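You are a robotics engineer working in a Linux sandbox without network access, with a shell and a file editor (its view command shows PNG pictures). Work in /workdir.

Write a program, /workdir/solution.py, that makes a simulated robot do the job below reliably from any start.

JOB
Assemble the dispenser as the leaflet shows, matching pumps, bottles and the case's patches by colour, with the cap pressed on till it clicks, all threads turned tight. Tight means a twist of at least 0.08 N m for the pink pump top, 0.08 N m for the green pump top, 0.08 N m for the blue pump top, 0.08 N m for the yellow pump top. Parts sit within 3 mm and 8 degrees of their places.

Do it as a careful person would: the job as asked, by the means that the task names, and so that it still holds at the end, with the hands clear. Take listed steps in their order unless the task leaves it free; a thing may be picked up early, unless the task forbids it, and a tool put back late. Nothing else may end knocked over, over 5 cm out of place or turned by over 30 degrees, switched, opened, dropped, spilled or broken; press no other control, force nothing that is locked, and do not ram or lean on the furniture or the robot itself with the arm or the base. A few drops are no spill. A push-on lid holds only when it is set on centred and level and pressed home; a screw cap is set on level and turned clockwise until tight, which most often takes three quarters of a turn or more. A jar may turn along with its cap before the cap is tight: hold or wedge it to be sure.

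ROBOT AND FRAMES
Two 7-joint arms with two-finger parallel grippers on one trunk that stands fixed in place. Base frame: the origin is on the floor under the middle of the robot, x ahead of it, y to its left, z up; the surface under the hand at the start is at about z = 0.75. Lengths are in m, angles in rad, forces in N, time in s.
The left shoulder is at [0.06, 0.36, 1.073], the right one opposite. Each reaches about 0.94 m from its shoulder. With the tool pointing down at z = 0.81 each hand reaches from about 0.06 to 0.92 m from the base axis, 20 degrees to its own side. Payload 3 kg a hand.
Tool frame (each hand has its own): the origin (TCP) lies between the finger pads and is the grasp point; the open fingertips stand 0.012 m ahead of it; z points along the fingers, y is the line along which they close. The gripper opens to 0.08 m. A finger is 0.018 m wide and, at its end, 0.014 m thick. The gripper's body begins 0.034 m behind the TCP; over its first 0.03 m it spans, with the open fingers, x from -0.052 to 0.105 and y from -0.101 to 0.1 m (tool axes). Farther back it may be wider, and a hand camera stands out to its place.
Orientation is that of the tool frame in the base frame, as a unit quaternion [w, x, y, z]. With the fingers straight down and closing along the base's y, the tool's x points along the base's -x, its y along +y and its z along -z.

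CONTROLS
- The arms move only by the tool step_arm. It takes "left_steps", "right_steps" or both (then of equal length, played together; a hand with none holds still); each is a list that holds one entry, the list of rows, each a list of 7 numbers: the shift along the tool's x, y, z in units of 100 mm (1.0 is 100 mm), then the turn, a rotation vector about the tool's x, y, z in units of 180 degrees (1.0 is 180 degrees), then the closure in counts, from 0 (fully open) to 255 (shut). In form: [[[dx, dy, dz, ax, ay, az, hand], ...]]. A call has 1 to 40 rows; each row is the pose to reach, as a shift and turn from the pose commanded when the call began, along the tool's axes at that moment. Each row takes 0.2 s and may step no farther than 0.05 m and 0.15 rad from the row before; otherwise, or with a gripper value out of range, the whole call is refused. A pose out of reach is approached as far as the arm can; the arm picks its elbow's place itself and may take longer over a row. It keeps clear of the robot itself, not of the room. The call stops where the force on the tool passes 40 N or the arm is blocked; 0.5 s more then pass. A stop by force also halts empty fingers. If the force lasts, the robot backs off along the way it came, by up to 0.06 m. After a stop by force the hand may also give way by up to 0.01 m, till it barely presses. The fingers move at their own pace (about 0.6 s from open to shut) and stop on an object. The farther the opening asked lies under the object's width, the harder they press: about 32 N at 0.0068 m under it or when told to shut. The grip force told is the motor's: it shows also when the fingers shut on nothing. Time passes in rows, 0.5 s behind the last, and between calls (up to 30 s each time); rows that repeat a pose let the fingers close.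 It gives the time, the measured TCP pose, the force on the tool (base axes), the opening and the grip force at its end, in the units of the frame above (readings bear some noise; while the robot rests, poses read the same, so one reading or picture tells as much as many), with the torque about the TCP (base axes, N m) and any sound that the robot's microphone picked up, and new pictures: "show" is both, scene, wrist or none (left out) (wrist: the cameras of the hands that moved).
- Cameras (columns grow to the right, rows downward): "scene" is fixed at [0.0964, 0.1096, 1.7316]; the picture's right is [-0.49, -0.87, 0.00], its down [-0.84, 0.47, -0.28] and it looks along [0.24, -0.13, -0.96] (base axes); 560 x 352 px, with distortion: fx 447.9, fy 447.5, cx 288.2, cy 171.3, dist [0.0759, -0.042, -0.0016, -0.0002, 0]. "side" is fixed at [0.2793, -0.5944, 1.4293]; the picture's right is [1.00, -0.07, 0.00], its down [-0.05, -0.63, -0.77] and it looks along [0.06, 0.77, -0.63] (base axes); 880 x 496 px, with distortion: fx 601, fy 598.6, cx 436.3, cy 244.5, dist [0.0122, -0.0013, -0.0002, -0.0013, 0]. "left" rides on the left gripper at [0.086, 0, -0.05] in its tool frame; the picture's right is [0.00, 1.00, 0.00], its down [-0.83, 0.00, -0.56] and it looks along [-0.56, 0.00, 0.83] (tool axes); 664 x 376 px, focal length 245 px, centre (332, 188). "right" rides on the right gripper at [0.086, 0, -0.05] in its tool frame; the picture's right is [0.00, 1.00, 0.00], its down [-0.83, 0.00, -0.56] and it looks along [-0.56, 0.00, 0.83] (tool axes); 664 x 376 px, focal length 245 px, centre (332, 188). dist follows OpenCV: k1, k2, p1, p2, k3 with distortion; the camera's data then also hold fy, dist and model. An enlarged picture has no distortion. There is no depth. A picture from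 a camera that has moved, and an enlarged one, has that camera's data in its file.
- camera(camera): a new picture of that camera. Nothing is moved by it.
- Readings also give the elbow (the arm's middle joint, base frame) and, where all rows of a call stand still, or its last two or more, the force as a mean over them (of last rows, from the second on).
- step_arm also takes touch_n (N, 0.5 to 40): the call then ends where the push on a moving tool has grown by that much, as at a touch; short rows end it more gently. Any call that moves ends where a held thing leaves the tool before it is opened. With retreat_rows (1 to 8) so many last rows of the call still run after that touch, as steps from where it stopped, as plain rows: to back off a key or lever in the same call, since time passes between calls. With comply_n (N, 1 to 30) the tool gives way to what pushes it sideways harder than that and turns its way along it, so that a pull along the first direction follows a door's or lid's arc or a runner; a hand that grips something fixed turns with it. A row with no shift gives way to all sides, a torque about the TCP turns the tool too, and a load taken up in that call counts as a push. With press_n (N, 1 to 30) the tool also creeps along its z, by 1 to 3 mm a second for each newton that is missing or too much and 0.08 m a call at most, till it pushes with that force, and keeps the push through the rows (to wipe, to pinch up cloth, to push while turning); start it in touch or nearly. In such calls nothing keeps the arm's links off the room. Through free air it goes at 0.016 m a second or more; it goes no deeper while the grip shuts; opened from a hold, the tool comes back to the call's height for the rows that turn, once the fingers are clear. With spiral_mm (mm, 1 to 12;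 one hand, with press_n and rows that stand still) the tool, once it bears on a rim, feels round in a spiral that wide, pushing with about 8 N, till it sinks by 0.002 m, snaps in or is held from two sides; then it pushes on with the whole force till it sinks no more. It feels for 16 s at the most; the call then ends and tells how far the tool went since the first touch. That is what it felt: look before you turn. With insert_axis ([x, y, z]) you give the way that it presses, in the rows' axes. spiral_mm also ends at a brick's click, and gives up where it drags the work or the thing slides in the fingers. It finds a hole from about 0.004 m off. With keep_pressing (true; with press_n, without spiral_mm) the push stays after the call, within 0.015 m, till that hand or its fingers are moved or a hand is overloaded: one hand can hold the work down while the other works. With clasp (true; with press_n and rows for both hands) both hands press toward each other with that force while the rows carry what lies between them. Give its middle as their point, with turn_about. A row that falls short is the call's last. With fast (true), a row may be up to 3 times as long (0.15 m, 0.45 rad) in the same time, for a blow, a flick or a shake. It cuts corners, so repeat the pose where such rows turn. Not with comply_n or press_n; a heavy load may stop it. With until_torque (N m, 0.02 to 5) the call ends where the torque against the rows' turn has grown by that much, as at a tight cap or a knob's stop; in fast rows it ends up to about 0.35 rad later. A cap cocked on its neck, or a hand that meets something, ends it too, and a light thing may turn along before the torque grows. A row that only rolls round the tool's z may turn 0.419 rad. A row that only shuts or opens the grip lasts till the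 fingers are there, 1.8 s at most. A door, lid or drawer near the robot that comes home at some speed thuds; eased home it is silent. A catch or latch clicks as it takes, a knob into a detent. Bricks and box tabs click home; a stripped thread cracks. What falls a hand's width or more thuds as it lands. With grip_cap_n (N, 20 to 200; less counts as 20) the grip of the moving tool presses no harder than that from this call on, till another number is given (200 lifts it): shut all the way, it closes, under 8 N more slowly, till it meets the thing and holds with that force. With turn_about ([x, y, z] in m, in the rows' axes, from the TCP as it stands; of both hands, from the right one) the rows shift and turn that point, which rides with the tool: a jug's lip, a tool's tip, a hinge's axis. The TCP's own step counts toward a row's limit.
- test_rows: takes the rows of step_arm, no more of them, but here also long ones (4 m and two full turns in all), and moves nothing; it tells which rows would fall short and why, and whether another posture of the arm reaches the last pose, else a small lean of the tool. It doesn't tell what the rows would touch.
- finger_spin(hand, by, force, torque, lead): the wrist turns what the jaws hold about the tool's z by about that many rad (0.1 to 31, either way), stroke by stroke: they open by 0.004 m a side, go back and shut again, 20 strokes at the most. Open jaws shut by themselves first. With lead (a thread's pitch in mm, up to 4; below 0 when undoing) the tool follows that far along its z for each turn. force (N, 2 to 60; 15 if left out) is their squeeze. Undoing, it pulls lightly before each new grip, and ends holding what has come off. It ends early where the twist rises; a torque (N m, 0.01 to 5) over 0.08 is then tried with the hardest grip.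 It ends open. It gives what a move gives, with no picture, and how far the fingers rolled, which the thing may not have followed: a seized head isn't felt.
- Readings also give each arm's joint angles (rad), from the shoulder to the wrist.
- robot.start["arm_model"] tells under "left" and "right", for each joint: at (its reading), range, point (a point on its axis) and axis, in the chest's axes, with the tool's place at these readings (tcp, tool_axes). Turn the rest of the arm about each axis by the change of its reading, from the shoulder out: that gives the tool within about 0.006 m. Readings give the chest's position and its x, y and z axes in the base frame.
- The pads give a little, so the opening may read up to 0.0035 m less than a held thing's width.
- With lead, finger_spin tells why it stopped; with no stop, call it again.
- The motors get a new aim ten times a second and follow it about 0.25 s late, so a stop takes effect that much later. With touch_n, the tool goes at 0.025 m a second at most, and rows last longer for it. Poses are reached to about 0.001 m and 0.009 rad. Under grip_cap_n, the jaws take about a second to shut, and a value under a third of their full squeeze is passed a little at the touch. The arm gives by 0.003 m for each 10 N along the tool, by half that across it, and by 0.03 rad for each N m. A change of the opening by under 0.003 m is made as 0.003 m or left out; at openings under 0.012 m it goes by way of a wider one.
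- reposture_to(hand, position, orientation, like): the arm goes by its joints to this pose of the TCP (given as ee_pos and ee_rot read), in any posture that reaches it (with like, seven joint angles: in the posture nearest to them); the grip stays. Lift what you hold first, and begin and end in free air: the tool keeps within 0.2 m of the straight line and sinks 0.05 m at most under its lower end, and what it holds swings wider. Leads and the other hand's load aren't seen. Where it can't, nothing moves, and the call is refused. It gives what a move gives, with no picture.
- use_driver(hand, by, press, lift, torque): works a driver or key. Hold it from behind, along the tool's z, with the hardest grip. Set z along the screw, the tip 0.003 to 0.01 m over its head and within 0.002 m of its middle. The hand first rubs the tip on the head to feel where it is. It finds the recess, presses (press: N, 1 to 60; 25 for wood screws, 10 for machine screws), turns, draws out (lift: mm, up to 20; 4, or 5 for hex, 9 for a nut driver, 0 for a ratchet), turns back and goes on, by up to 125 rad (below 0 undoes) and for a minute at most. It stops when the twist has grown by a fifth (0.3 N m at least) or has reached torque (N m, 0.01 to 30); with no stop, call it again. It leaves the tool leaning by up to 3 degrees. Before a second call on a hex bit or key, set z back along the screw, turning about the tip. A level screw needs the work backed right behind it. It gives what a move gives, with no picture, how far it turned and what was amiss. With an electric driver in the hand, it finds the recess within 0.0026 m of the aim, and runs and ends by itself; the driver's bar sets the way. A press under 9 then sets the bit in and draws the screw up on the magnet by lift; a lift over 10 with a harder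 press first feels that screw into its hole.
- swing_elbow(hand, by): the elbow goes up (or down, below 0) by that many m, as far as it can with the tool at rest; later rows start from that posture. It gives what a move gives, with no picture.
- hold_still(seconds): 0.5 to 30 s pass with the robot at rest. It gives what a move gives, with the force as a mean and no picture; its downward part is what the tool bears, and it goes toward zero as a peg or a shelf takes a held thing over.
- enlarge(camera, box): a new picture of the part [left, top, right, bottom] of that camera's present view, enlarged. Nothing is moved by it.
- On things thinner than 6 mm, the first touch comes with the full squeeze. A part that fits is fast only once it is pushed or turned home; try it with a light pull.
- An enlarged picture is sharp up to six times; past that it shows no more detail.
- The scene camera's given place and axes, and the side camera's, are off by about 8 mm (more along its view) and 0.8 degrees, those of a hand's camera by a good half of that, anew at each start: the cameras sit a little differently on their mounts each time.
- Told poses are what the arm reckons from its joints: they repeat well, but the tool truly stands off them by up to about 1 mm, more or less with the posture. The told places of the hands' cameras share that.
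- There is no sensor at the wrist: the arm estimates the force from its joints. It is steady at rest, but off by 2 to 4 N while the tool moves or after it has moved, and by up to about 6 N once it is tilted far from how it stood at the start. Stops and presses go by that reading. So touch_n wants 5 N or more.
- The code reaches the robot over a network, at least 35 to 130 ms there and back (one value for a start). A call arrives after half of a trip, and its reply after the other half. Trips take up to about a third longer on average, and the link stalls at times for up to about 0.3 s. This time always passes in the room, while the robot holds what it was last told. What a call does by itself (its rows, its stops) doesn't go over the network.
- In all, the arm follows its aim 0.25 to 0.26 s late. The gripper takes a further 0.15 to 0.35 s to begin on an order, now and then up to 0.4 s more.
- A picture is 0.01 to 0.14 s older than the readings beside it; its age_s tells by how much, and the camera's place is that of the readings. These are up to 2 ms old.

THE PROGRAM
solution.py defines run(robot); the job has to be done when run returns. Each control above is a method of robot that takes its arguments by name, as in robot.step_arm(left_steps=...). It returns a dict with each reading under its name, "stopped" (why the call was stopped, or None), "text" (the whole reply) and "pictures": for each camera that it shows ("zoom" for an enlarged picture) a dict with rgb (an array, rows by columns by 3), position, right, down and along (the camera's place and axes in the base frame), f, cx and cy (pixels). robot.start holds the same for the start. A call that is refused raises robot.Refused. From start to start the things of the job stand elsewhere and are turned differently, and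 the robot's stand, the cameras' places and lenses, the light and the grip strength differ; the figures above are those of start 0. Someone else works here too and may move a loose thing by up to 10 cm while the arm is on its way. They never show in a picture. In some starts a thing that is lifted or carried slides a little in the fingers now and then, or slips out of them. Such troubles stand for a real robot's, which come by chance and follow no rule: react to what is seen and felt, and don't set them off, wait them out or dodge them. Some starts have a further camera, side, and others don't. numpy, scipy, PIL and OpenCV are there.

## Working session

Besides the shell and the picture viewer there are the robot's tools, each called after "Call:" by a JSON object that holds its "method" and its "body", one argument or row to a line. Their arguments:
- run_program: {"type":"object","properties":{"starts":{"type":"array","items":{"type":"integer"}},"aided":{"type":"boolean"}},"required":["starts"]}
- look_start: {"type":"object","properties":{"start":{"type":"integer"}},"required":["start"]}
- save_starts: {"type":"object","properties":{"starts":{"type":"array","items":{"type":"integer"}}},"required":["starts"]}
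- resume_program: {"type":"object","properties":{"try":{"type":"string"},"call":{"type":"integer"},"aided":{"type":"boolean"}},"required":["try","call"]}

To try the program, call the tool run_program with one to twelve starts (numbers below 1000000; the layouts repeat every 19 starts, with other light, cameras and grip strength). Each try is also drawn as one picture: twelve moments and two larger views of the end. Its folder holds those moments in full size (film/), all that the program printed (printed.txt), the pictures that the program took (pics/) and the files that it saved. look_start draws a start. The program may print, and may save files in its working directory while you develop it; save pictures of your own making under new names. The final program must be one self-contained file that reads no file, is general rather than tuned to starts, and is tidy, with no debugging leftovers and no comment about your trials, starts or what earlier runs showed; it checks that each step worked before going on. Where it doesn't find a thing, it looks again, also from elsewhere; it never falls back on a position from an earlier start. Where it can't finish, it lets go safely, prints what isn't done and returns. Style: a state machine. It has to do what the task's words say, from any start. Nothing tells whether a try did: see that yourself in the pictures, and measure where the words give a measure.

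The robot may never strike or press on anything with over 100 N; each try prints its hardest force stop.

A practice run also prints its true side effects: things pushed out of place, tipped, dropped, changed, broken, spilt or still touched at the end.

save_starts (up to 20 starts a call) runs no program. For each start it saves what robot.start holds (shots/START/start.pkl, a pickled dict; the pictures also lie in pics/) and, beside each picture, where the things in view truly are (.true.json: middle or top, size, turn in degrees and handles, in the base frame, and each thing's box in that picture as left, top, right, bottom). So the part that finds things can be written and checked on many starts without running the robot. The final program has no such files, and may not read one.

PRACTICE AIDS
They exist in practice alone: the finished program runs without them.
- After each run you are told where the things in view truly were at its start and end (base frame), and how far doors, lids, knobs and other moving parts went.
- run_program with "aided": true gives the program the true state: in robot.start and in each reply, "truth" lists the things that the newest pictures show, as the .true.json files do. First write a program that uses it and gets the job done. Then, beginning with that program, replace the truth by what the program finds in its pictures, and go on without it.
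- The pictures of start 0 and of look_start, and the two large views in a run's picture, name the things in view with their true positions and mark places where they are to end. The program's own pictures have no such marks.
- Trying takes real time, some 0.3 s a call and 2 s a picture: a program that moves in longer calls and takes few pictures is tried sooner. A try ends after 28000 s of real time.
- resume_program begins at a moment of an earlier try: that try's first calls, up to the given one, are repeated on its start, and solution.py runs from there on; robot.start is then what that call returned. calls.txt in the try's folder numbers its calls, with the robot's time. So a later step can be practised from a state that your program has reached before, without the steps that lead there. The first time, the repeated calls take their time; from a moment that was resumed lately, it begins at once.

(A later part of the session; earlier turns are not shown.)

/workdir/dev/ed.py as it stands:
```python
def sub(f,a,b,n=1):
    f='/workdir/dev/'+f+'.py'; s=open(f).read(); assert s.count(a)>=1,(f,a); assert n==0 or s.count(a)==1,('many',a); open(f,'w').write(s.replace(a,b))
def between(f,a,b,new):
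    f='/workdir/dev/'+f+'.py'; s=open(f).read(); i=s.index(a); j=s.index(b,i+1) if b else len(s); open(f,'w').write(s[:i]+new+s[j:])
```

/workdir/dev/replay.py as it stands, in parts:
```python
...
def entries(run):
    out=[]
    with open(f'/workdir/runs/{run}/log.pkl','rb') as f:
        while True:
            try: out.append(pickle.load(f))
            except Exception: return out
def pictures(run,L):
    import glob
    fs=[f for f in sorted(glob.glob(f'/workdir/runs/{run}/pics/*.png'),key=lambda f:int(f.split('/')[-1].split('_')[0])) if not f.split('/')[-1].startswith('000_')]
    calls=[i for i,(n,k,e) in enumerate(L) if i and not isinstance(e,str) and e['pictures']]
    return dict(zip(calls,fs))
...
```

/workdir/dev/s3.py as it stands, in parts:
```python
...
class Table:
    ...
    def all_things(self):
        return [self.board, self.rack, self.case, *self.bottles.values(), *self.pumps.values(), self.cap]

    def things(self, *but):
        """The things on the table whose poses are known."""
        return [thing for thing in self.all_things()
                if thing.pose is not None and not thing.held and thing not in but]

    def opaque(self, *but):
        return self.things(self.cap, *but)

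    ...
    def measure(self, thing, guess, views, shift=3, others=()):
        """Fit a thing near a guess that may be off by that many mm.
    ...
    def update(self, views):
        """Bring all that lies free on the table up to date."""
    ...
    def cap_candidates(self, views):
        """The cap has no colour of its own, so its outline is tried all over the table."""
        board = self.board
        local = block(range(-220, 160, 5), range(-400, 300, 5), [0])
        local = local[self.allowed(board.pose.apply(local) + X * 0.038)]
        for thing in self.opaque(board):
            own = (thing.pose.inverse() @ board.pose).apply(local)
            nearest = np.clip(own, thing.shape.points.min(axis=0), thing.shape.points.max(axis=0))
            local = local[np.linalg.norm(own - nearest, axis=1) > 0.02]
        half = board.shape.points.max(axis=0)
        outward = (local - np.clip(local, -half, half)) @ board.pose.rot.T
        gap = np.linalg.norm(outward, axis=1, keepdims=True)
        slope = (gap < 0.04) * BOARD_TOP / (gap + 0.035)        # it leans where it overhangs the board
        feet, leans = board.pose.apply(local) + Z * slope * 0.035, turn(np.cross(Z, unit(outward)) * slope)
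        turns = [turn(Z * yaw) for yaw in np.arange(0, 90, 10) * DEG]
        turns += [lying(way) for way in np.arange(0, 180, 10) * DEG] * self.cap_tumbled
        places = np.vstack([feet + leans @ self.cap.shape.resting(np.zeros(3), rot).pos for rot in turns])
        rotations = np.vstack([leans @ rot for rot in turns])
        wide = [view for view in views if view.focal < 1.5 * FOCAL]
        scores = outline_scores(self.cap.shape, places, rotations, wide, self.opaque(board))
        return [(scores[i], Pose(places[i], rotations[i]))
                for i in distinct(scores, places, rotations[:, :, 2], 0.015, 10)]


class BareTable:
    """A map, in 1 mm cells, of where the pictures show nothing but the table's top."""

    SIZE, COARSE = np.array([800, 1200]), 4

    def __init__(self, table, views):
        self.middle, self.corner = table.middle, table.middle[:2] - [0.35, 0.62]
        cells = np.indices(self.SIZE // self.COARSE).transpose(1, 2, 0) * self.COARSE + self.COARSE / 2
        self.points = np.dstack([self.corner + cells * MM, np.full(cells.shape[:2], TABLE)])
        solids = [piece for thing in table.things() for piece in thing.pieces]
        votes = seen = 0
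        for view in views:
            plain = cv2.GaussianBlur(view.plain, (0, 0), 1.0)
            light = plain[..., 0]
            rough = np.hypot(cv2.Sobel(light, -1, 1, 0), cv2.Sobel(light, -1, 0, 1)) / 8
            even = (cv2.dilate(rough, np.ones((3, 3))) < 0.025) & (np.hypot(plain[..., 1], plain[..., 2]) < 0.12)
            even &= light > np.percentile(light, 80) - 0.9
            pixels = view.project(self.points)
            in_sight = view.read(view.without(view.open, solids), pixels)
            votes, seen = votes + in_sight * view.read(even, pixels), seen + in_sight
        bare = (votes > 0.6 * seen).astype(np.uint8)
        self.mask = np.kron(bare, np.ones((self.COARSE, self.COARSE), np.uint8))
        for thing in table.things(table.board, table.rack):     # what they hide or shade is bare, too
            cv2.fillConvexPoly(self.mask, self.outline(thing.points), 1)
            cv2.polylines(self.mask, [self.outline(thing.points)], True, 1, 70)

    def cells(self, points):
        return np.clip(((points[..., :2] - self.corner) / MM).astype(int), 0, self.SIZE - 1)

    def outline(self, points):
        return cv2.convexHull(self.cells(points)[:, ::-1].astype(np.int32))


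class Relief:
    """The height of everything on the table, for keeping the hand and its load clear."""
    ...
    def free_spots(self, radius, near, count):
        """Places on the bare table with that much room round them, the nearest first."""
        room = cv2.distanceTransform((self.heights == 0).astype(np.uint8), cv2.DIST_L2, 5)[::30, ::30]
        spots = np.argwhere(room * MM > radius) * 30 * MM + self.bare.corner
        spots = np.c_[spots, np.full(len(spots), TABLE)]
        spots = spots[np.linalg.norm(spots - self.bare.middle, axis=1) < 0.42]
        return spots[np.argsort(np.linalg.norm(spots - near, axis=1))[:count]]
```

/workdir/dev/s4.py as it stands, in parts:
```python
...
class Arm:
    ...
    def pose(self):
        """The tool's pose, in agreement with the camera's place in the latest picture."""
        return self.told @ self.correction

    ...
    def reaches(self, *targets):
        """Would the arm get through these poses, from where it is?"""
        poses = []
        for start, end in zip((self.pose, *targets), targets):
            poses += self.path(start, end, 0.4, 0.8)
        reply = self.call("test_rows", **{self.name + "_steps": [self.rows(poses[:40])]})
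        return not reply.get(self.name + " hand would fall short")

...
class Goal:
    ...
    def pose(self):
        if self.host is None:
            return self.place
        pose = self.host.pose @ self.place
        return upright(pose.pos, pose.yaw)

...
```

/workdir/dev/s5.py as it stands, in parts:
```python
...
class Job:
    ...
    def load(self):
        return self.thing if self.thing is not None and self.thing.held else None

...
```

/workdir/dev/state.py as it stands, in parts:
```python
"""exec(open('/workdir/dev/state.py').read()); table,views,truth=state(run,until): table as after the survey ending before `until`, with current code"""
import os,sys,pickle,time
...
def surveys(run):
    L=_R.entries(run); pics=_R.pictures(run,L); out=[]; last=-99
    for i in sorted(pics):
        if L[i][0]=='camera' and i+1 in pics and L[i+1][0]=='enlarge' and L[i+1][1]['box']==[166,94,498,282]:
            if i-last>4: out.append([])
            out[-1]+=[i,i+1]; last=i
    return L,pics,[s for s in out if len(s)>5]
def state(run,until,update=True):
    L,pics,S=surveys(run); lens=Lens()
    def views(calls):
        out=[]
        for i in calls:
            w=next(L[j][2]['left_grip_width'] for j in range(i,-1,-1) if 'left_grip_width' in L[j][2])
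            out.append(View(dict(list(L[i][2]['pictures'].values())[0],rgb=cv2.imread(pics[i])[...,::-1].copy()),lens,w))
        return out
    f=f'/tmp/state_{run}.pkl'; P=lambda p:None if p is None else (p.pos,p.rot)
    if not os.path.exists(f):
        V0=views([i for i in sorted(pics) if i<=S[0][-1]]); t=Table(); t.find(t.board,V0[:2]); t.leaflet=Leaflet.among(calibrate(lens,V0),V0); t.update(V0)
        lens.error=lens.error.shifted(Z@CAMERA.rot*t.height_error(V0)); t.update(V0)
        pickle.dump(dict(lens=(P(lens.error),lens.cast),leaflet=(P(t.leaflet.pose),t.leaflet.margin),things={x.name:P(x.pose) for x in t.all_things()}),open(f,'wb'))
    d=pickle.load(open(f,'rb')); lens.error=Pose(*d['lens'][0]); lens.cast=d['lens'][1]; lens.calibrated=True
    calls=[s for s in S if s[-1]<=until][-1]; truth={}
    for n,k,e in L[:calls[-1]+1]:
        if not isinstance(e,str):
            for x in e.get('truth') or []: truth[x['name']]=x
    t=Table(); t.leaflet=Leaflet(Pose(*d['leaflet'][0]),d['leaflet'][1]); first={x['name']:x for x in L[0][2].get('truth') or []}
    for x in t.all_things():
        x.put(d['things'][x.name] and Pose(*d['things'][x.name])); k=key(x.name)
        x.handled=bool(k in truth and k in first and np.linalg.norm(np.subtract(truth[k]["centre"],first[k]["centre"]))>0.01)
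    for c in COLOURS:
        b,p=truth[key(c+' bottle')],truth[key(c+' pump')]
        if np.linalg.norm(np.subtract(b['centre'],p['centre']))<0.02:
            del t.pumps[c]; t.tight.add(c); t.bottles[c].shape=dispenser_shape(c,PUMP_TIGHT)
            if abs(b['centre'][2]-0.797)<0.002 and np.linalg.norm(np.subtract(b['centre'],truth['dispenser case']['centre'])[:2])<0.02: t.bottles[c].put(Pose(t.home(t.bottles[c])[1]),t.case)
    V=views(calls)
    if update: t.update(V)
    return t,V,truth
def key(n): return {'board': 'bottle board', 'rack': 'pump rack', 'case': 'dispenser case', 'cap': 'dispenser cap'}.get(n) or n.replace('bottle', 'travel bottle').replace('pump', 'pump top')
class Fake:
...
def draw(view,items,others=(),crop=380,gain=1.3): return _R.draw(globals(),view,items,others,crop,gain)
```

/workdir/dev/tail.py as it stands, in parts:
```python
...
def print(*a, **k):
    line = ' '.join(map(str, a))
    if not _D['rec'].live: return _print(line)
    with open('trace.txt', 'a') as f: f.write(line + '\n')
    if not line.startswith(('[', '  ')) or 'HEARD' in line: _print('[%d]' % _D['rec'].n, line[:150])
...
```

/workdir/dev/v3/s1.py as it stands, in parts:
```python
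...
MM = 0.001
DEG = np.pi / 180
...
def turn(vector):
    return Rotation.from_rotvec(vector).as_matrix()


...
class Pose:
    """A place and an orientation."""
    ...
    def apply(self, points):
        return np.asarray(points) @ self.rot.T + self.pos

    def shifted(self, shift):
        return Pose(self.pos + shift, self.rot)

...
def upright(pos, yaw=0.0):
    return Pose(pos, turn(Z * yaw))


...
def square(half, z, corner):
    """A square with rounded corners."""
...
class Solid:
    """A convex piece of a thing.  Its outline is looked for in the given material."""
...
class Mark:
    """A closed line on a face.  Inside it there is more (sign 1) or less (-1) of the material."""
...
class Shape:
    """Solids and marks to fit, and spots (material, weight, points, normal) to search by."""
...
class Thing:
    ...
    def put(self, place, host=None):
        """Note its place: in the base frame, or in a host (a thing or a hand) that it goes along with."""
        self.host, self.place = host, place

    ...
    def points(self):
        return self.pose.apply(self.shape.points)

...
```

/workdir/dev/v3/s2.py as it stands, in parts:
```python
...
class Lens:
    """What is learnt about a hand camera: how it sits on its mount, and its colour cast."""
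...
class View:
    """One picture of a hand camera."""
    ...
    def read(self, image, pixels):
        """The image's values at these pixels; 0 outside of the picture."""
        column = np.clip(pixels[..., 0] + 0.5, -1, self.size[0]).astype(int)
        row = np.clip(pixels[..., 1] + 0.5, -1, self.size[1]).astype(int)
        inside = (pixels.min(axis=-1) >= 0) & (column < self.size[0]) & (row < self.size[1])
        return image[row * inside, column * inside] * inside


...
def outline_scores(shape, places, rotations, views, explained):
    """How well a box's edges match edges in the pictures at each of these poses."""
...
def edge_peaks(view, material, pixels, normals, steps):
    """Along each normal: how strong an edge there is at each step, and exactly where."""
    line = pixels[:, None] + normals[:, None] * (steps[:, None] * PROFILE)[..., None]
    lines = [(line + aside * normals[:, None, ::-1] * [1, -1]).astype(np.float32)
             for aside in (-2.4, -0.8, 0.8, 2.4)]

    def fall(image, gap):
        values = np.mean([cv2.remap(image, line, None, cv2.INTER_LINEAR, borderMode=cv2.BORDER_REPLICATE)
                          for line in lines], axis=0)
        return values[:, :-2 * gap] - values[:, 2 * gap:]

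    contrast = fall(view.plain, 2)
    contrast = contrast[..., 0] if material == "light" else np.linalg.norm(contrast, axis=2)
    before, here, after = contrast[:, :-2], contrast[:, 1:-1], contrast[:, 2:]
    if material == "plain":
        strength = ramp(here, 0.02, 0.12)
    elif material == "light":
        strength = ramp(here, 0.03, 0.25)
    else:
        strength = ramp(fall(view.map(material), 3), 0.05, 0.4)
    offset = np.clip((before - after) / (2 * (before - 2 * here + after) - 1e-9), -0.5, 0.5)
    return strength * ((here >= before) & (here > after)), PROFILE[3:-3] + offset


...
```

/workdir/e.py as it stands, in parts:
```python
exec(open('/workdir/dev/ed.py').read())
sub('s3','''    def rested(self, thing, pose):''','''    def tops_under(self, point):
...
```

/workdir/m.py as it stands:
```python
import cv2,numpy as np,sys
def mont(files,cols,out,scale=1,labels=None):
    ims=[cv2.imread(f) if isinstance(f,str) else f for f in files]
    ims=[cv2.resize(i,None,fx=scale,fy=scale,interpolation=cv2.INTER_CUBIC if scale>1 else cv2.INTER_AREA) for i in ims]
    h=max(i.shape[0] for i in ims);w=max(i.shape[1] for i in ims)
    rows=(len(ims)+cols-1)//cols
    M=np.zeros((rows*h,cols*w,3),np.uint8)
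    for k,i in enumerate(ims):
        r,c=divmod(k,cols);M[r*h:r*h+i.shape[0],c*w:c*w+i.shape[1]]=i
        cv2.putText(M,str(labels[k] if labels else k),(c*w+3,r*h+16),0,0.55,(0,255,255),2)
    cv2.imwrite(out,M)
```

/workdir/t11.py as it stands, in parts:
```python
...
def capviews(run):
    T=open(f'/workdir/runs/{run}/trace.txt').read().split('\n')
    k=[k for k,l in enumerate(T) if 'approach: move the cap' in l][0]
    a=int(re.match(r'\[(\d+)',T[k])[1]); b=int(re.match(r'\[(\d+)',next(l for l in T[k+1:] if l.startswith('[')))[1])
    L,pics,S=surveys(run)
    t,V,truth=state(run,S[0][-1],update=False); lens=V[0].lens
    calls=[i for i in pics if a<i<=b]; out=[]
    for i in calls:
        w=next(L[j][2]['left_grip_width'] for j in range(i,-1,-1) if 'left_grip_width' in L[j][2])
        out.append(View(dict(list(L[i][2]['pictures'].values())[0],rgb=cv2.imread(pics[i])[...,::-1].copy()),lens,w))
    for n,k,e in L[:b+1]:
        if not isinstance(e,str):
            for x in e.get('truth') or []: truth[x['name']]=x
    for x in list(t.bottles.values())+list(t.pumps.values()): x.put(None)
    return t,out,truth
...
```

View /tmp/a.png

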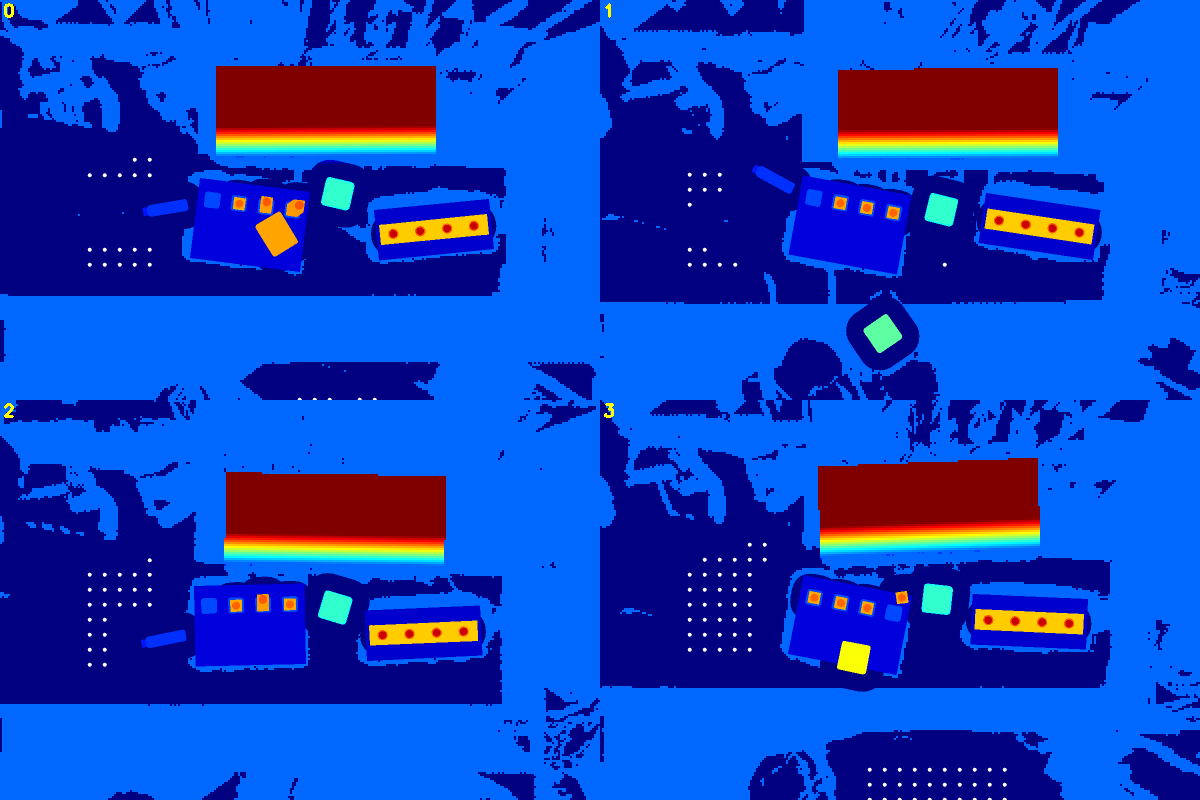

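```bash
cd /workdir; python3 - <<'E'
exec(open('/workdir/dev/ed.py').read())
sub('s3','''        self.mask = np.kron(bare, np.ones((self.COARSE, self.COARSE), np.uint8))
''','''        patches = cv2.connectedComponents(bare)[1]              # those apart from the board's may be other furniture
        joined = bare * np.isin(patches, patches[np.linalg.norm(self.points - table.board.pose.pos, axis=2) < 0.15])
        self.mask, self.joined = (np.kron(part, np.ones((self.COARSE,) * 2, np.uint8)) for part in (bare, joined))
''')
sub('s3','''        room = cv2.distanceTransform((self.heights == 0).astype(np.uint8), cv2.DIST_L2, 5)[::30, ::30]
        spots = np.argwhere(room * MM > radius) * 30 * MM + self.bare.corner
''','''        room = cv2.distanceTransform((self.heights == 0).astype(np.uint8), cv2.DIST_L2, 5) * self.bare.joined
        spots = np.argwhere(room[::30, ::30] * MM > radius) * 30 * MM + self.bare.corner
''')
sub('s3','range(-400, 300, 5)','range(-400, 360, 5)')
E
export OMP_NUM_THREADS=1; cat > /tmp/capq.py <<'E'
exec(open('/workdir/dev/state.py').read())
import re,glob
part=int(sys.argv[1])
runs=['032_start6','032_start8','032_start0','032_start13','030_start247','030_start248','030_start250','030_start252','030_start259','030_start272'][part::2]
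_ramp=ramp; MODE=[0.02,0.12]
def ramp(x,a,b): return _ramp(x,*MODE) if (a,b)==(0.02,0.12) else _ramp(x,a,b)
for run in runs:
    t,V,_=state(run,30,update=False); lens=V[0].lens if hasattr(V[0],'lens') else None
    d=pickle.load(open(f'/tmp/state_{run}.pkl','rb')); lens=Lens(); lens.error=Pose(*d['lens'][0]); lens.cast=d['lens'][1]; lens.calibrated=True
    L=_R.entries(run); P=_R.pictures(run,L); tr=open(f'/workdir/runs/{run}/trace.txt').read()
    calls=[int(a) for a in re.findall(r'\[(\d+) t=\d+ r=\d+\] approach: move the cap',tr)]
    for a in calls[-2:] if run in('032_start6',) else calls[-1:] if run!='032_start8' else calls[1:2]:
        idx=[i for i in sorted(P) if i>a][:2]
        views=[View(dict(list(L[i][2]['pictures'].values())[0],rgb=cv2.imread(P[i])[...,::-1].copy()),lens,next(L[j][2]['left_grip_width'] for j in range(i,-1,-1) if 'left_grip_width' in L[j][2])) for i in idx]
        T=[x for x in L[idx[0]][2]['truth'] if x['name']=='dispenser cap'][0]
        if 20<T.get('tilt',0): continue
        true=upright(np.array(T['centre'])-Z*0.0345,(T['yaw']+90)*DEG)
        for x in t.all_things(): x.put(None) if x not in (t.board,t.rack) else 0
        for mode in ((0.02,0.12),(0.015,0.07),(0.01,0.05)):
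            MODE[:]=mode; rng=np.random.default_rng(1)
            good=[t.measure(t.cap,true.shifted(np.r_[rng.normal(size=2)*MM,0]),views[:k]) for k in (1,2)]
            bad=[]
            for dist in (0.018,0.03,0.05):
                for ang in (0,90,180,270,45):
                    g=true.shifted(true.rot@turn(Z*ang*DEG)@X*dist); p,q=t.measure(t.cap,g,views[:1])
                    if np.linalg.norm(p.pos-true.pos)>0.006:
                        p,q2=t.measure(t.cap,p,views)
                        bad.append(min(q,q2))
            print(run,a,mode,'true',[round(q,2) for p,q in good],((good[1][0].pos-true.pos)/MM).round(1),'false',np.sort(bad)[::-1][:5].round(2),flush=True)
E
(python3 /tmp/capq.py 0 > /tmp/q0.txt 2>&1 &); python3 /tmp/capq.py 1 > /tmp/q1.txt 2>&1; sleep 20; cat /tmp/q0.txt /tmp/q1.txt | sed 's/np.float64//g'
```

```text
032_start6 170 (0.02, 0.12) true [(0.64), (0.61)] [ 0.8 -0.3 -1.2] false [0.56 0.46 0.43 0.36 0.33]
032_start6 170 (0.015, 0.07) true [(0.8), (0.81)] [-0.3  0.4  0.5] false [0.57 0.54 0.43 0.42 0.39]
032_start6 170 (0.01, 0.05) true [(0.86), (0.89)] [-0.4  0.4  0.5] false [0.62 0.59 0.5  0.43 0.42]
032_start6 180 (0.02, 0.12) true [(0.6), (0.52)] [ 0.9  1.3 -0.6] false [0.55 0.34 0.26 0.26 0.25]
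032_start6 180 (0.015, 0.07) true [(0.73), (0.71)] [0.1 0.2 0.5] false [0.55 0.5  0.43 0.38 0.33]
032_start6 180 (0.01, 0.05) true [(0.88), (0.81)] [0.3 0.3 0.5] false [0.67 0.56 0.53 0.48 0.41]
032_start0 102 (0.02, 0.12) true [(0.87), (0.83)] [ 1.3  0.5 -0.7] false [0.44 0.43 0.4  0.38 0.34]
032_start0 102 (0.015, 0.07) true [(0.91), (0.85)] [ 1.3  0.5 -0.7] false [0.53 0.52 0.51 0.49 0.46]
032_start0 102 (0.01, 0.05) true [(0.91), (0.85)] [ 1.3  0.6 -0.7] false [0.61 0.55 0.53 0.53 0.52]
030_start247 288 (0.02, 0.12) true [(0.85), (0.86)] [ 0.5 -0.9 -0.9] false [0.46 0.45 0.44 0.43 0.38]
030_start247 288 (0.015, 0.07) true [(0.82), (0.88)] [ 0.4 -0.9 -0.9] false [0.63 0.59 0.56 0.55 0.54]
030_start247 288 (0.01, 0.05) true [(0.86), (0.89)] [ 0.4 -0.9 -0.9] false [0.72 0.71 0.67 0.67 0.66]
030_start250 305 (0.02, 0.12) true [(0.85), (0.86)] [-0.1  0.4  0.5] false [0.45 0.43 0.43 0.42 0.41]
030_start250 305 (0.015, 0.07) true [(0.9), (0.89)] [-0.1  0.4  0.5] false [0.53 0.52 0.51 0.49 0.47]
030_start250 305 (0.01, 0.05) true [(0.91), (0.89)] [ 0.5  0.3 -0.2] false [0.6  0.59 0.59 0.58 0.55]
030_start259 307 (0.02, 0.12) true [(0.8), (0.72)] [ 3.8 -5.7  0.4] false [0.74 0.46 0.45 0.42 0.4 ]
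030_start259 307 (0.015, 0.07) true [(0.85), (0.78)] [ 4.8 -5.7  0.2] false [0.55 0.52 0.47 0.44 0.43]
030_start259 307 (0.01, 0.05) true [(0.67), (0.79)] [ 4.4 -5.7  0.2] false [0.6  0.59 0.57 0.55 0.55]
032_start13 80 (0.02, 0.12) true [(0.77), (0.74)] [ 0.3 -0.7 -0.7] false [0.47 0.43 0.42 0.34 0.32]
032_start13 80 (0.015, 0.07) true [(0.85), (0.8)] [ 1.3 -2.2 -1. ] false [0.51 0.51 0.45 0.43 0.38]
032_start13 80 (0.01, 0.05) true [(0.92), (0.84)] [ 0.5 -1.6 -0.7] false [0.58 0.58 0.52 0.43 0.42]
030_start248 319 (0.02, 0.12) true [(0.8), (0.82)] [ 1.3  1.3 -0.4] false [0.48 0.48 0.47 0.47 0.41]
030_start248 319 (0.015, 0.07) true [(0.85), (0.88)] [ 1.2  1.3 -0.4] false [0.61 0.58 0.57 0.57 0.51]
030_start248 319 (0.01, 0.05) true [(0.89), (0.9)] [ 1.2  1.3 -0.4] false [0.75 0.64 0.64 0.62 0.61]
030_start252 297 (0.02, 0.12) true [(0.87), (0.87)] [-0.7 -0.3 -0.7] false [0.55 0.41 0.41 0.4  0.28]
030_start252 297 (0.015, 0.07) true [(0.9), (0.91)] [-0.7 -0.3 -0.7] false [0.71 0.57 0.51 0.45 0.37]
030_start252 297 (0.01, 0.05) true [(0.93), (0.93)] [-0.7 -0.3 -0.7] false [0.73 0.65 0.62 0.48 0.43]
030_start272 302 (0.02, 0.12) true [(0.88), (0.86)] [-2.5 -0.3  0.5] false [0.5  0.47 0.46 0.44 0.37]
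030_start272 302 (0.015, 0.07) true [(0.9), (0.9)] [-2.5 -0.3  0.5] false [0.61 0.57 0.5  0.48 0.45]
030_start272 302 (0.01, 0.05) true [(0.92), (0.92)] [-2.4 -0.3  0.5] false [0.65 0.64 0.63 0.54 0.53]
```

```bash
cd /workdir; grep -n '"plain"' dev/s*.py | cut -c1-150; export OMP_NUM_THREADS=1; python3 - <<'E'
s=open('/tmp/capq.py').read()
s=s.replace("def ramp(x,a,b): return _ramp(x,*MODE) if (a,b)==(0.02,0.12) else _ramp(x,a,b)","""LV=[]
def ramp(x,a,b):
    if (a,b)!=(0.02,0.12): return _ramp(x,a,b)
    level=np.percentile(x,75); LV.append(level)
    k=np.clip(level/MODE[0],0.5,1)
    return _ramp(x,a*k,b*k)""").replace("((0.02,0.12),(0.015,0.07),(0.01,0.05))","((0.04,0),(0.025,0))").replace("            bad=[]\n","            bad=[]; lv=np.round(LV[-2:],3)\n").replace("print(run,a,mode,","print(run,a,mode[0],lv,")
open('/tmp/capq2.py','w').write(s)
E
(python3 /tmp/capq2.py 0 > /tmp/q0.txt 2>&1 &); python3 /tmp/capq2.py 1 > /tmp/q1.txt 2>&1; sleep 8; cat /tmp/q0.txt /tmp/q1.txt | sed 's/np.float64//g'
```

```text
dev/s1.py:229:    tube = [Solid("plain", ring(4.3, 0), ring(4.3, -10), ring(1.6, -16)),
dev/s1.py:230:            Solid("plain", ring(1.6, -15), ring(1.6, -70))]
dev/s1.py:265:    return Shape([Solid("plain", square(28.9, 0, 4.5), square(28.9, 69, 4.5))],
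dev/s1.py:266:                 [Mark("plain", square(28.9, 69, 4.5))])
dev/s1.py:275:        marks += [Mark("plain", square(15.5, 26, 4) + middle),
dev/s2.py:335:    if material == "plain":
dev/s3.py:34:                      [Mark("plain", face, unit(np.array([-cls.HEIGHT, 0, cls.LEAN])))])
032_start6 170 0.04 [0.033 0.033] true [(0.71), (0.71)] [-0.2  0.4  0.5] false [0.59 0.59 0.51 0.46 0.43]
032_start6 170 0.025 [0.033 0.033] true [(0.63), (0.61)] [ 0.8 -0.3 -1.2] false [0.59 0.57 0.47 0.43 0.39]
032_start6 180 0.04 [0.026 0.03 ] true [(0.74), (0.64)] [0.4 0.4 0.5] false [0.63 0.56 0.45 0.38 0.36]
032_start6 180 0.025 [0.026 0.03 ] true [(0.6), (0.52)] [ 0.9  1.3 -0.6] false [0.55 0.39 0.34 0.34 0.34]
032_start0 102 0.04 [0.103 0.122] true [(0.87), (0.83)] [ 1.3  0.5 -0.7] false [0.44 0.43 0.42 0.41 0.37]
032_start0 102 0.025 [0.103 0.122] true [(0.87), (0.83)] [ 1.3  0.5 -0.7] false [0.44 0.43 0.4  0.38 0.34]
030_start247 288 0.04 [0.098 0.123] true [(0.85), (0.86)] [ 0.5 -0.9 -0.9] false [0.46 0.45 0.44 0.44 0.39]
030_start247 288 0.025 [0.098 0.123] true [(0.85), (0.86)] [ 0.5 -0.9 -0.9] false [0.46 0.45 0.44 0.44 0.38]
030_start250 305 0.04 [0.099 0.127] true [(0.85), (0.86)] [-0.1  0.4  0.5] false [0.48 0.46 0.43 0.42 0.4 ]
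030_start250 305 0.025 [0.099 0.127] true [(0.85), (0.86)] [-0.1  0.4  0.5] false [0.43 0.43 0.43 0.42 0.41]
030_start259 307 0.04 [0.109 0.07 ] true [(0.8), (0.72)] [ 3.8 -5.7  0.4] false [0.74 0.45 0.42 0.4  0.4 ]
030_start259 307 0.025 [0.109 0.07 ] true [(0.8), (0.72)] [ 3.8 -5.7  0.4] false [0.74 0.45 0.42 0.4  0.4 ]
032_start13 80 0.04 [0.053 0.08 ] true [(0.77), (0.74)] [ 0.3 -0.7 -0.7] false [0.53 0.46 0.46 0.4  0.4 ]
032_start13 80 0.025 [0.053 0.08 ] true [(0.77), (0.74)] [ 0.3 -0.7 -0.7] false [0.52 0.43 0.43 0.37 0.32]
030_start248 319 0.04 [0.073 0.108] true [(0.8), (0.82)] [ 1.3  1.3 -0.4] false [0.49 0.48 0.47 0.47 0.41]
030_start248 319 0.025 [0.073 0.108] true [(0.8), (0.82)] [ 1.3  1.3 -0.4] false [0.48 0.48 0.47 0.47 0.4 ]
030_start252 297 0.04 [0.082 0.075] true [(0.87), (0.87)] [-0.7 -0.3 -0.7] false [0.55 0.51 0.45 0.42 0.4 ]
030_start252 297 0.025 [0.082 0.075] true [(0.87), (0.87)] [-0.7 -0.3 -0.7] false [0.55 0.41 0.41 0.4  0.33]
030_start272 302 0.04 [0.094 0.087] true [(0.88), (0.86)] [-2.5 -0.3  0.5] false [0.5  0.49 0.46 0.44 0.44]
030_start272 302 0.025 [0.094 0.087] true [(0.88), (0.86)] [-2.5 -0.3  0.5] false [0.5  0.47 0.46 0.45 0.37]
```

```bash
cd /workdir; python3 - <<'E'
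exec(open('/workdir/dev/ed.py').read())
sub('s1','''    return Shape([Solid("plain", square(28.9, 0, 4.5), square(28.9, 69, 4.5))],
                 [Mark("plain", square(28.9, 69, 4.5))])''','''    return Shape([Solid("clear", square(28.9, 0, 4.5), square(28.9, 69, 4.5))],
                 [Mark("clear", square(28.9, 69, 4.5))])''')
sub('s2','''    elif material == "light":
        strength = ramp(here, 0.03, 0.25)
''','''    elif material == "clear":           # on an even ground, fainter edges count
        strength = ramp(here / np.clip(np.percentile(here, 75) / 0.05, 0.6, 1), 0.02, 0.12)
    elif material == "light":
        strength = ramp(here, 0.03, 0.25)
''')
E
grep -n "class Solid" -A14 dev/s1.py; grep -n "material" dev/s2.py | cut -c1-140 | head -30; export OMP_NUM_THREADS=1; cat > /tmp/first.py <<'E'
exec(open('/workdir/dev/state.py').read())
for run,until in [(r.split(':')[0],int(r.split(':')[1])) for r in sys.argv[1:]]:
    t,V,truth=state(run,until,update=False); t.cap.put(None); t.update(V)
    T=truth['dispenser cap']; p=t.cap.pose
    qs=sorted([(round(t.measure(t.cap,g,V,4)[1],2),round(float(np.linalg.norm(g.apply(t.cap.shape.middle)-T['centre'])),3)) for s,g in t.cap_candidates(V)],reverse=True)
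    print(run,None if p is None else ((t.cap.middle-T['centre'])/MM).round(1),[(float(a),b) for a,b in qs[:5]],len(Relief(t).free_spots(0.06,t.middle,400)),Relief(t).free_spots(0.06,t.middle,400)[:,0].min(initial=9).round(2),flush=True)
E
(python3 /tmp/first.py 032_start6:205 032_start6:225 030_start247:30 030_start250:30 030_start272:30 > /tmp/q0.txt 2>&1 &); python3 /tmp/first.py 032_start8:30 032_start13:30 030_start259:30 030_start252:30 032_start0:30 > /tmp/q1.txt 2>&1; sleep 8; cat /tmp/q0.txt /tmp/q1.txt
```

```text
142:class Solid:
143-    """A convex piece of a thing.  Its outline is looked for in the given material."""
144-
145-    def __init__(self, material, *point_sets):
146-        self.material = material
147-        self.points = np.vstack(point_sets)
148-        self.planes = np.unique(ConvexHull(self.points).equations.round(7), axis=0)
149-
150-    def crossings(self, eye, points):
151-        """For each sight line and each face: at what share of its length it meets the face's plane, and how fast."""
152-        rate = (points - eye) @ self.planes[:, :3].T + 1e-12
153-        return -(self.planes[:, :3] @ eye + self.planes[:, 3]) / rate, rate
154-
155-    def hides(self, eye, points, reach=1.0):
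156-        """Which sight lines from the eye pass through this piece before `reach` of their length."""
55:    def map(self, material):
56:        """How much each pixel looks like the material, from 0 to 1."""
57:        if material not in self.maps:
58:            self.maps[material] = np.rint(self.make_map(material) * 255).astype(np.uint8)
59:        return self.maps[material] / np.float32(255)
61:    def make_map(self, material):
68:        if material == "yellow":
70:        if material == "wood":
73:        if material == "pink":
75:        if material == "green":
166:        for material, weight, points, normal in shape.spots:
174:                gained[chunk] += weight * (view.read(view_maps[material], pixels) * seen).sum(axis=1)
198:    def unexplained(view, material):
199:        parts = [part for thing in explained for part in thing.parts(material, view.told.pos)]
200:        return view.without(view.map(material), parts).astype(np.float16)
205:    materials = {spot[0] for spot in shape.spots}
206:    maps = [{material: unexplained(view, material) for material in materials} for view in views]
207:    anchors = [(material, points) for material, weight, points, _ in shape.spots if weight > 0]
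209:    for (view, view_maps), (material, anchor) in itertools.product(zip(views, maps), anchors):
210:        pixels = np.argwhere(view_maps[material] > 0.6)[:, ::-1]
280:    """For each material: points on the shape's edges that show in the view, and the
281:    directions in the picture in which the material ends there."""
285:        if solid.material:
295:        if isinstance(owner, Solid) and owner.material in COLOURS:
299:                merges = isinstance(owner, Solid) and solid.material == owner.material
302:        edges.setdefault(owner.material, []).append(
304:    for material, rows in edges.items():
315:            yield material, points[keep], pixels[keep], np.c_[tangents[:, 1], -tangents[:, 0]]
321:def edge_peaks(view, material, pixels, normals, steps):
333:    contrast = contrast[..., 0] if material == "light" else np.linalg.norm(contrast, axis=2)
032_start6 [1.6 1.1 0.5] [(0.71, 0.016), (0.71, 0.003), (0.51, 0.191), (0.49, 0.153), (0.48, 0.202)] 15 0.75
032_start6 [1.5 0.2 0.5] [(0.6, 0.004), (0.43, 0.693), (0.41, 0.664), (0.4, 0.714), (0.39, 0.634)] 13 0.63
030_start247 [ 0.3 -0.9  0.5] [(0.89, 0.004), (0.63, 0.376), (0.63, 0.352), (0.62, 0.199), (0.62, 0.156)] 31 0.32
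030_start250 [-0.4  0.3  0.5] [(0.91, 0.014), (0.91, 0.002), (0.48, 0.226), (0.47, 0.059), (0.47, 0.052)] 13 0.49
032_start8 [ 1.5 -0.3  0.5] [(0.83, 0.015), (0.83, 0.005), (0.43, 0.06), (0.39, 0.065), (0.34, 0.384)] 21 0.36
032_start13 [-1.  -1.2  0.5] [(0.87, 0.002), (0.53, 0.443), (0.49, 0.428), (0.49, 0.413), (0.48, 0.389)] 12 0.33
030_start259 [ 0.3 -0.3 -1.5] [(0.76, 0.011), (0.76, 0.006), (0.58, 0.416), (0.52, 0.504), (0.51, 0.244)] 12 0.43
030_start252 [-1.  -0.4  0.5] [(0.77, 0.015), (0.77, 0.001), (0.49, 0.177), (0.45, 0.062), (0.45, 0.055)] 21 0.27
032_start0 [ 0.2 -0.   0.5] [(0.87, 0.004), (0.45, 0.37), (0.43, 0.356), (0.42, 0.056), (0.41, 0.057)] 29 0.32
```

```bash
cd /workdir; export OMP_NUM_THREADS=1; python3 - <<'E'
exec(open('/workdir/dev/state.py').read())
t,V,truth=state('030_start247',30,update=False); t.cap.put(None); t.update(V)
T=truth['dispenser cap']; C=t.cap_candidates(V)
old=Shape([Solid("plain", square(28.9, 0, 4.5), square(28.9, 69, 4.5))],[Mark("plain", square(28.9, 69, 4.5))]); new=t.cap.shape
res=[]
for s,g in C:
    t.cap.shape=new; p,q=t.measure(t.cap,g,V,4); t.cap.shape=old; q0=t.measure(t.cap,g,V,4)[1]
    print(round(s,2),p.pos.round(3),round(q,2),round(q0,2)); res.append((q,p))
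res.sort(key=lambda r:-r[0])
im=[draw(v,[(new,p) for q,p in res[:5]],crop=None) for v in V[0:8:2]]
mont(im,2,'/tmp/a.png')
E
```

```text
0.81 [0.32  0.216 0.762] 0.89 0.89
0.62 [ 0.211 -0.132  0.75 ] 0.63 0.63
0.62 [ 0.21  -0.132  0.75 ] 0.63 0.63
0.58 [0.306 0.154 0.764] 0.32 0.31
0.57 [ 0.211 -0.1    0.75 ] 0.59 0.59
0.55 [0.212 0.384 0.75 ] 0.62 0.62
0.54 [0.212 0.322 0.75 ] 0.62 0.62
0.54 [ 0.211 -0.077  0.75 ] 0.58 0.58
0.54 [0.36  0.259 0.762] 0.51 0.51
0.53 [0.212 0.51  0.75 ] 0.47 0.47Traceback (most recent call last):
  File "<stdin>", line 10, in <module>
  File "<string>", line 63, in draw
  File "/workdir/dev/replay.py", line 56, in draw
    c=(P.min(0)+P.max(0))/2; h=(P.max(0)-P.min(0)).max()/2*1.15+6; k=crop/2/h; o=c-h
                                                                     ~~~~^~
TypeError: unsupported operand type(s) for /: 'NoneType' and 'int'
```

View /tmp/a.png

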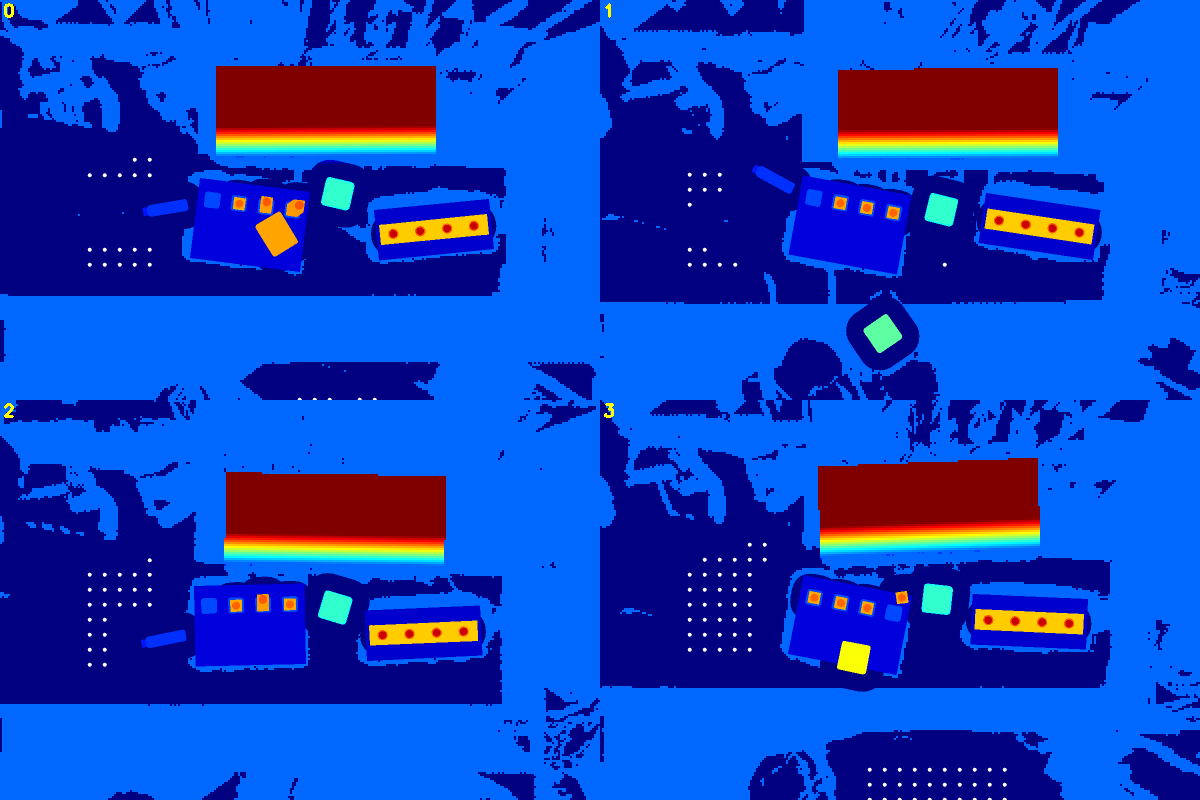

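```bash
cd /workdir; python3 - <<'E'
exec(open('/workdir/dev/ed.py').read())
between('s3','        patches = cv2.connectedComponents(bare)[1]','        for thing in table.things(table.board, table.rack):','''        self.mask = np.kron(bare, np.ones((self.COARSE, self.COARSE), np.uint8))
        patches = cv2.connectedComponents(bare)[1]              # those apart from the board's may be other furniture
        joined = bare * np.isin(patches, patches[np.linalg.norm(self.points - table.board.pose.pos, axis=2) < 0.15])
        top = np.vstack([self.points[joined > 0], table.board.points])
        self.extent = cv2.fillConvexPoly(np.zeros_like(self.mask), self.outline(top), 1)
''')
sub('s3','* self.bare.joined','* self.bare.extent')
sub('s3','''where the pictures show nothing but the table's top."""''','''where the pictures show nothing but the table's top, and of how far that reaches."""''')
sub('s3','''        scores = outline_scores(self.cap.shape, places, rotations, wide, self.opaque(board))
''','''        scores = outline_scores(self.cap.shape, places, rotations, wide, self.opaque(board))
        bare = BareTable(self, views)
        scores -= 0.25 * (bare.extent[tuple(bare.cells(places).T)] == 0)        # the table's edge would pass for it
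''')
E
awk 'length>120' dev/s[1-5].py; export OMP_NUM_THREADS=1;
(python3 /tmp/first.py 032_start6:205 030_start247:30 030_start250:30 030_start272:30 030_start265:30 > /tmp/q0.txt 2>&1 &); python3 /tmp/first.py 032_start8:30 030_start259:30 030_start252:30 032_start0:30 030_start253:30 > /tmp/q1.txt 2>&1; sleep 8; cat /tmp/q0.txt /tmp/q1.txt
```

```text
032_start6 [1.6 1.1 0.5] [(0.71, 0.016), (0.71, 0.003), (0.47, 0.019), (0.47, 0.011), (0.42, 0.017)] 15 0.75
030_start247 [ 0.3 -0.9  0.5] [(0.89, 0.015), (0.89, 0.012), (0.89, 0.004), (0.51, 0.055), (0.47, 0.056)] 31 0.32
030_start250 [-0.4  0.3  0.5] [(0.91, 0.014), (0.91, 0.002), (0.48, 0.226), (0.47, 0.059), (0.47, 0.052)] 13 0.49
030_start272 [-1.1 -0.   0.5] [(0.91, 0.017), (0.91, 0.002), (0.44, 0.054), (0.43, 0.061), (0.43, 0.055)] 19 0.63
032_start8 [ 1.5 -0.3  0.5] [(0.83, 0.015), (0.83, 0.005), (0.43, 0.06), (0.39, 0.065), (0.34, 0.384)] 21 0.36
030_start259 [ 0.3 -0.3 -1.5] [(0.76, 0.011), (0.76, 0.006), (0.51, 0.244), (0.51, 0.225), (0.43, 0.126)] 12 0.43
030_start252 [-1.  -0.4  0.5] [(0.77, 0.015), (0.77, 0.001), (0.45, 0.062), (0.45, 0.055), (0.39, 0.102)] 21 0.27
032_start0 [ 0.2 -0.   0.5] [(0.87, 0.014), (0.87, 0.011), (0.87, 0.004), (0.42, 0.056), (0.41, 0.057)] 29 0.32
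030_start253 [ 0.4 -1.4  0.5] [(0.91, 0.016), (0.91, 0.001), (0.49, 0.054), (0.48, 0.06), (0.44, 0.027)] 13 0.63
```

```bash
cd /workdir; cat /tmp/q0.txt | tail -1; cat dev/s[1-5].py dev/tail.py > solution.py; echo "DROP = {'cap': 1, 'most': 1}" >> solution.py
```

```text
030_start272 [-1.1 -0.   0.5] [(0.91, 0.017), (0.91, 0.002), (0.44, 0.054), (0.43, 0.061), (0.43, 0.055)] 19 0.63
```

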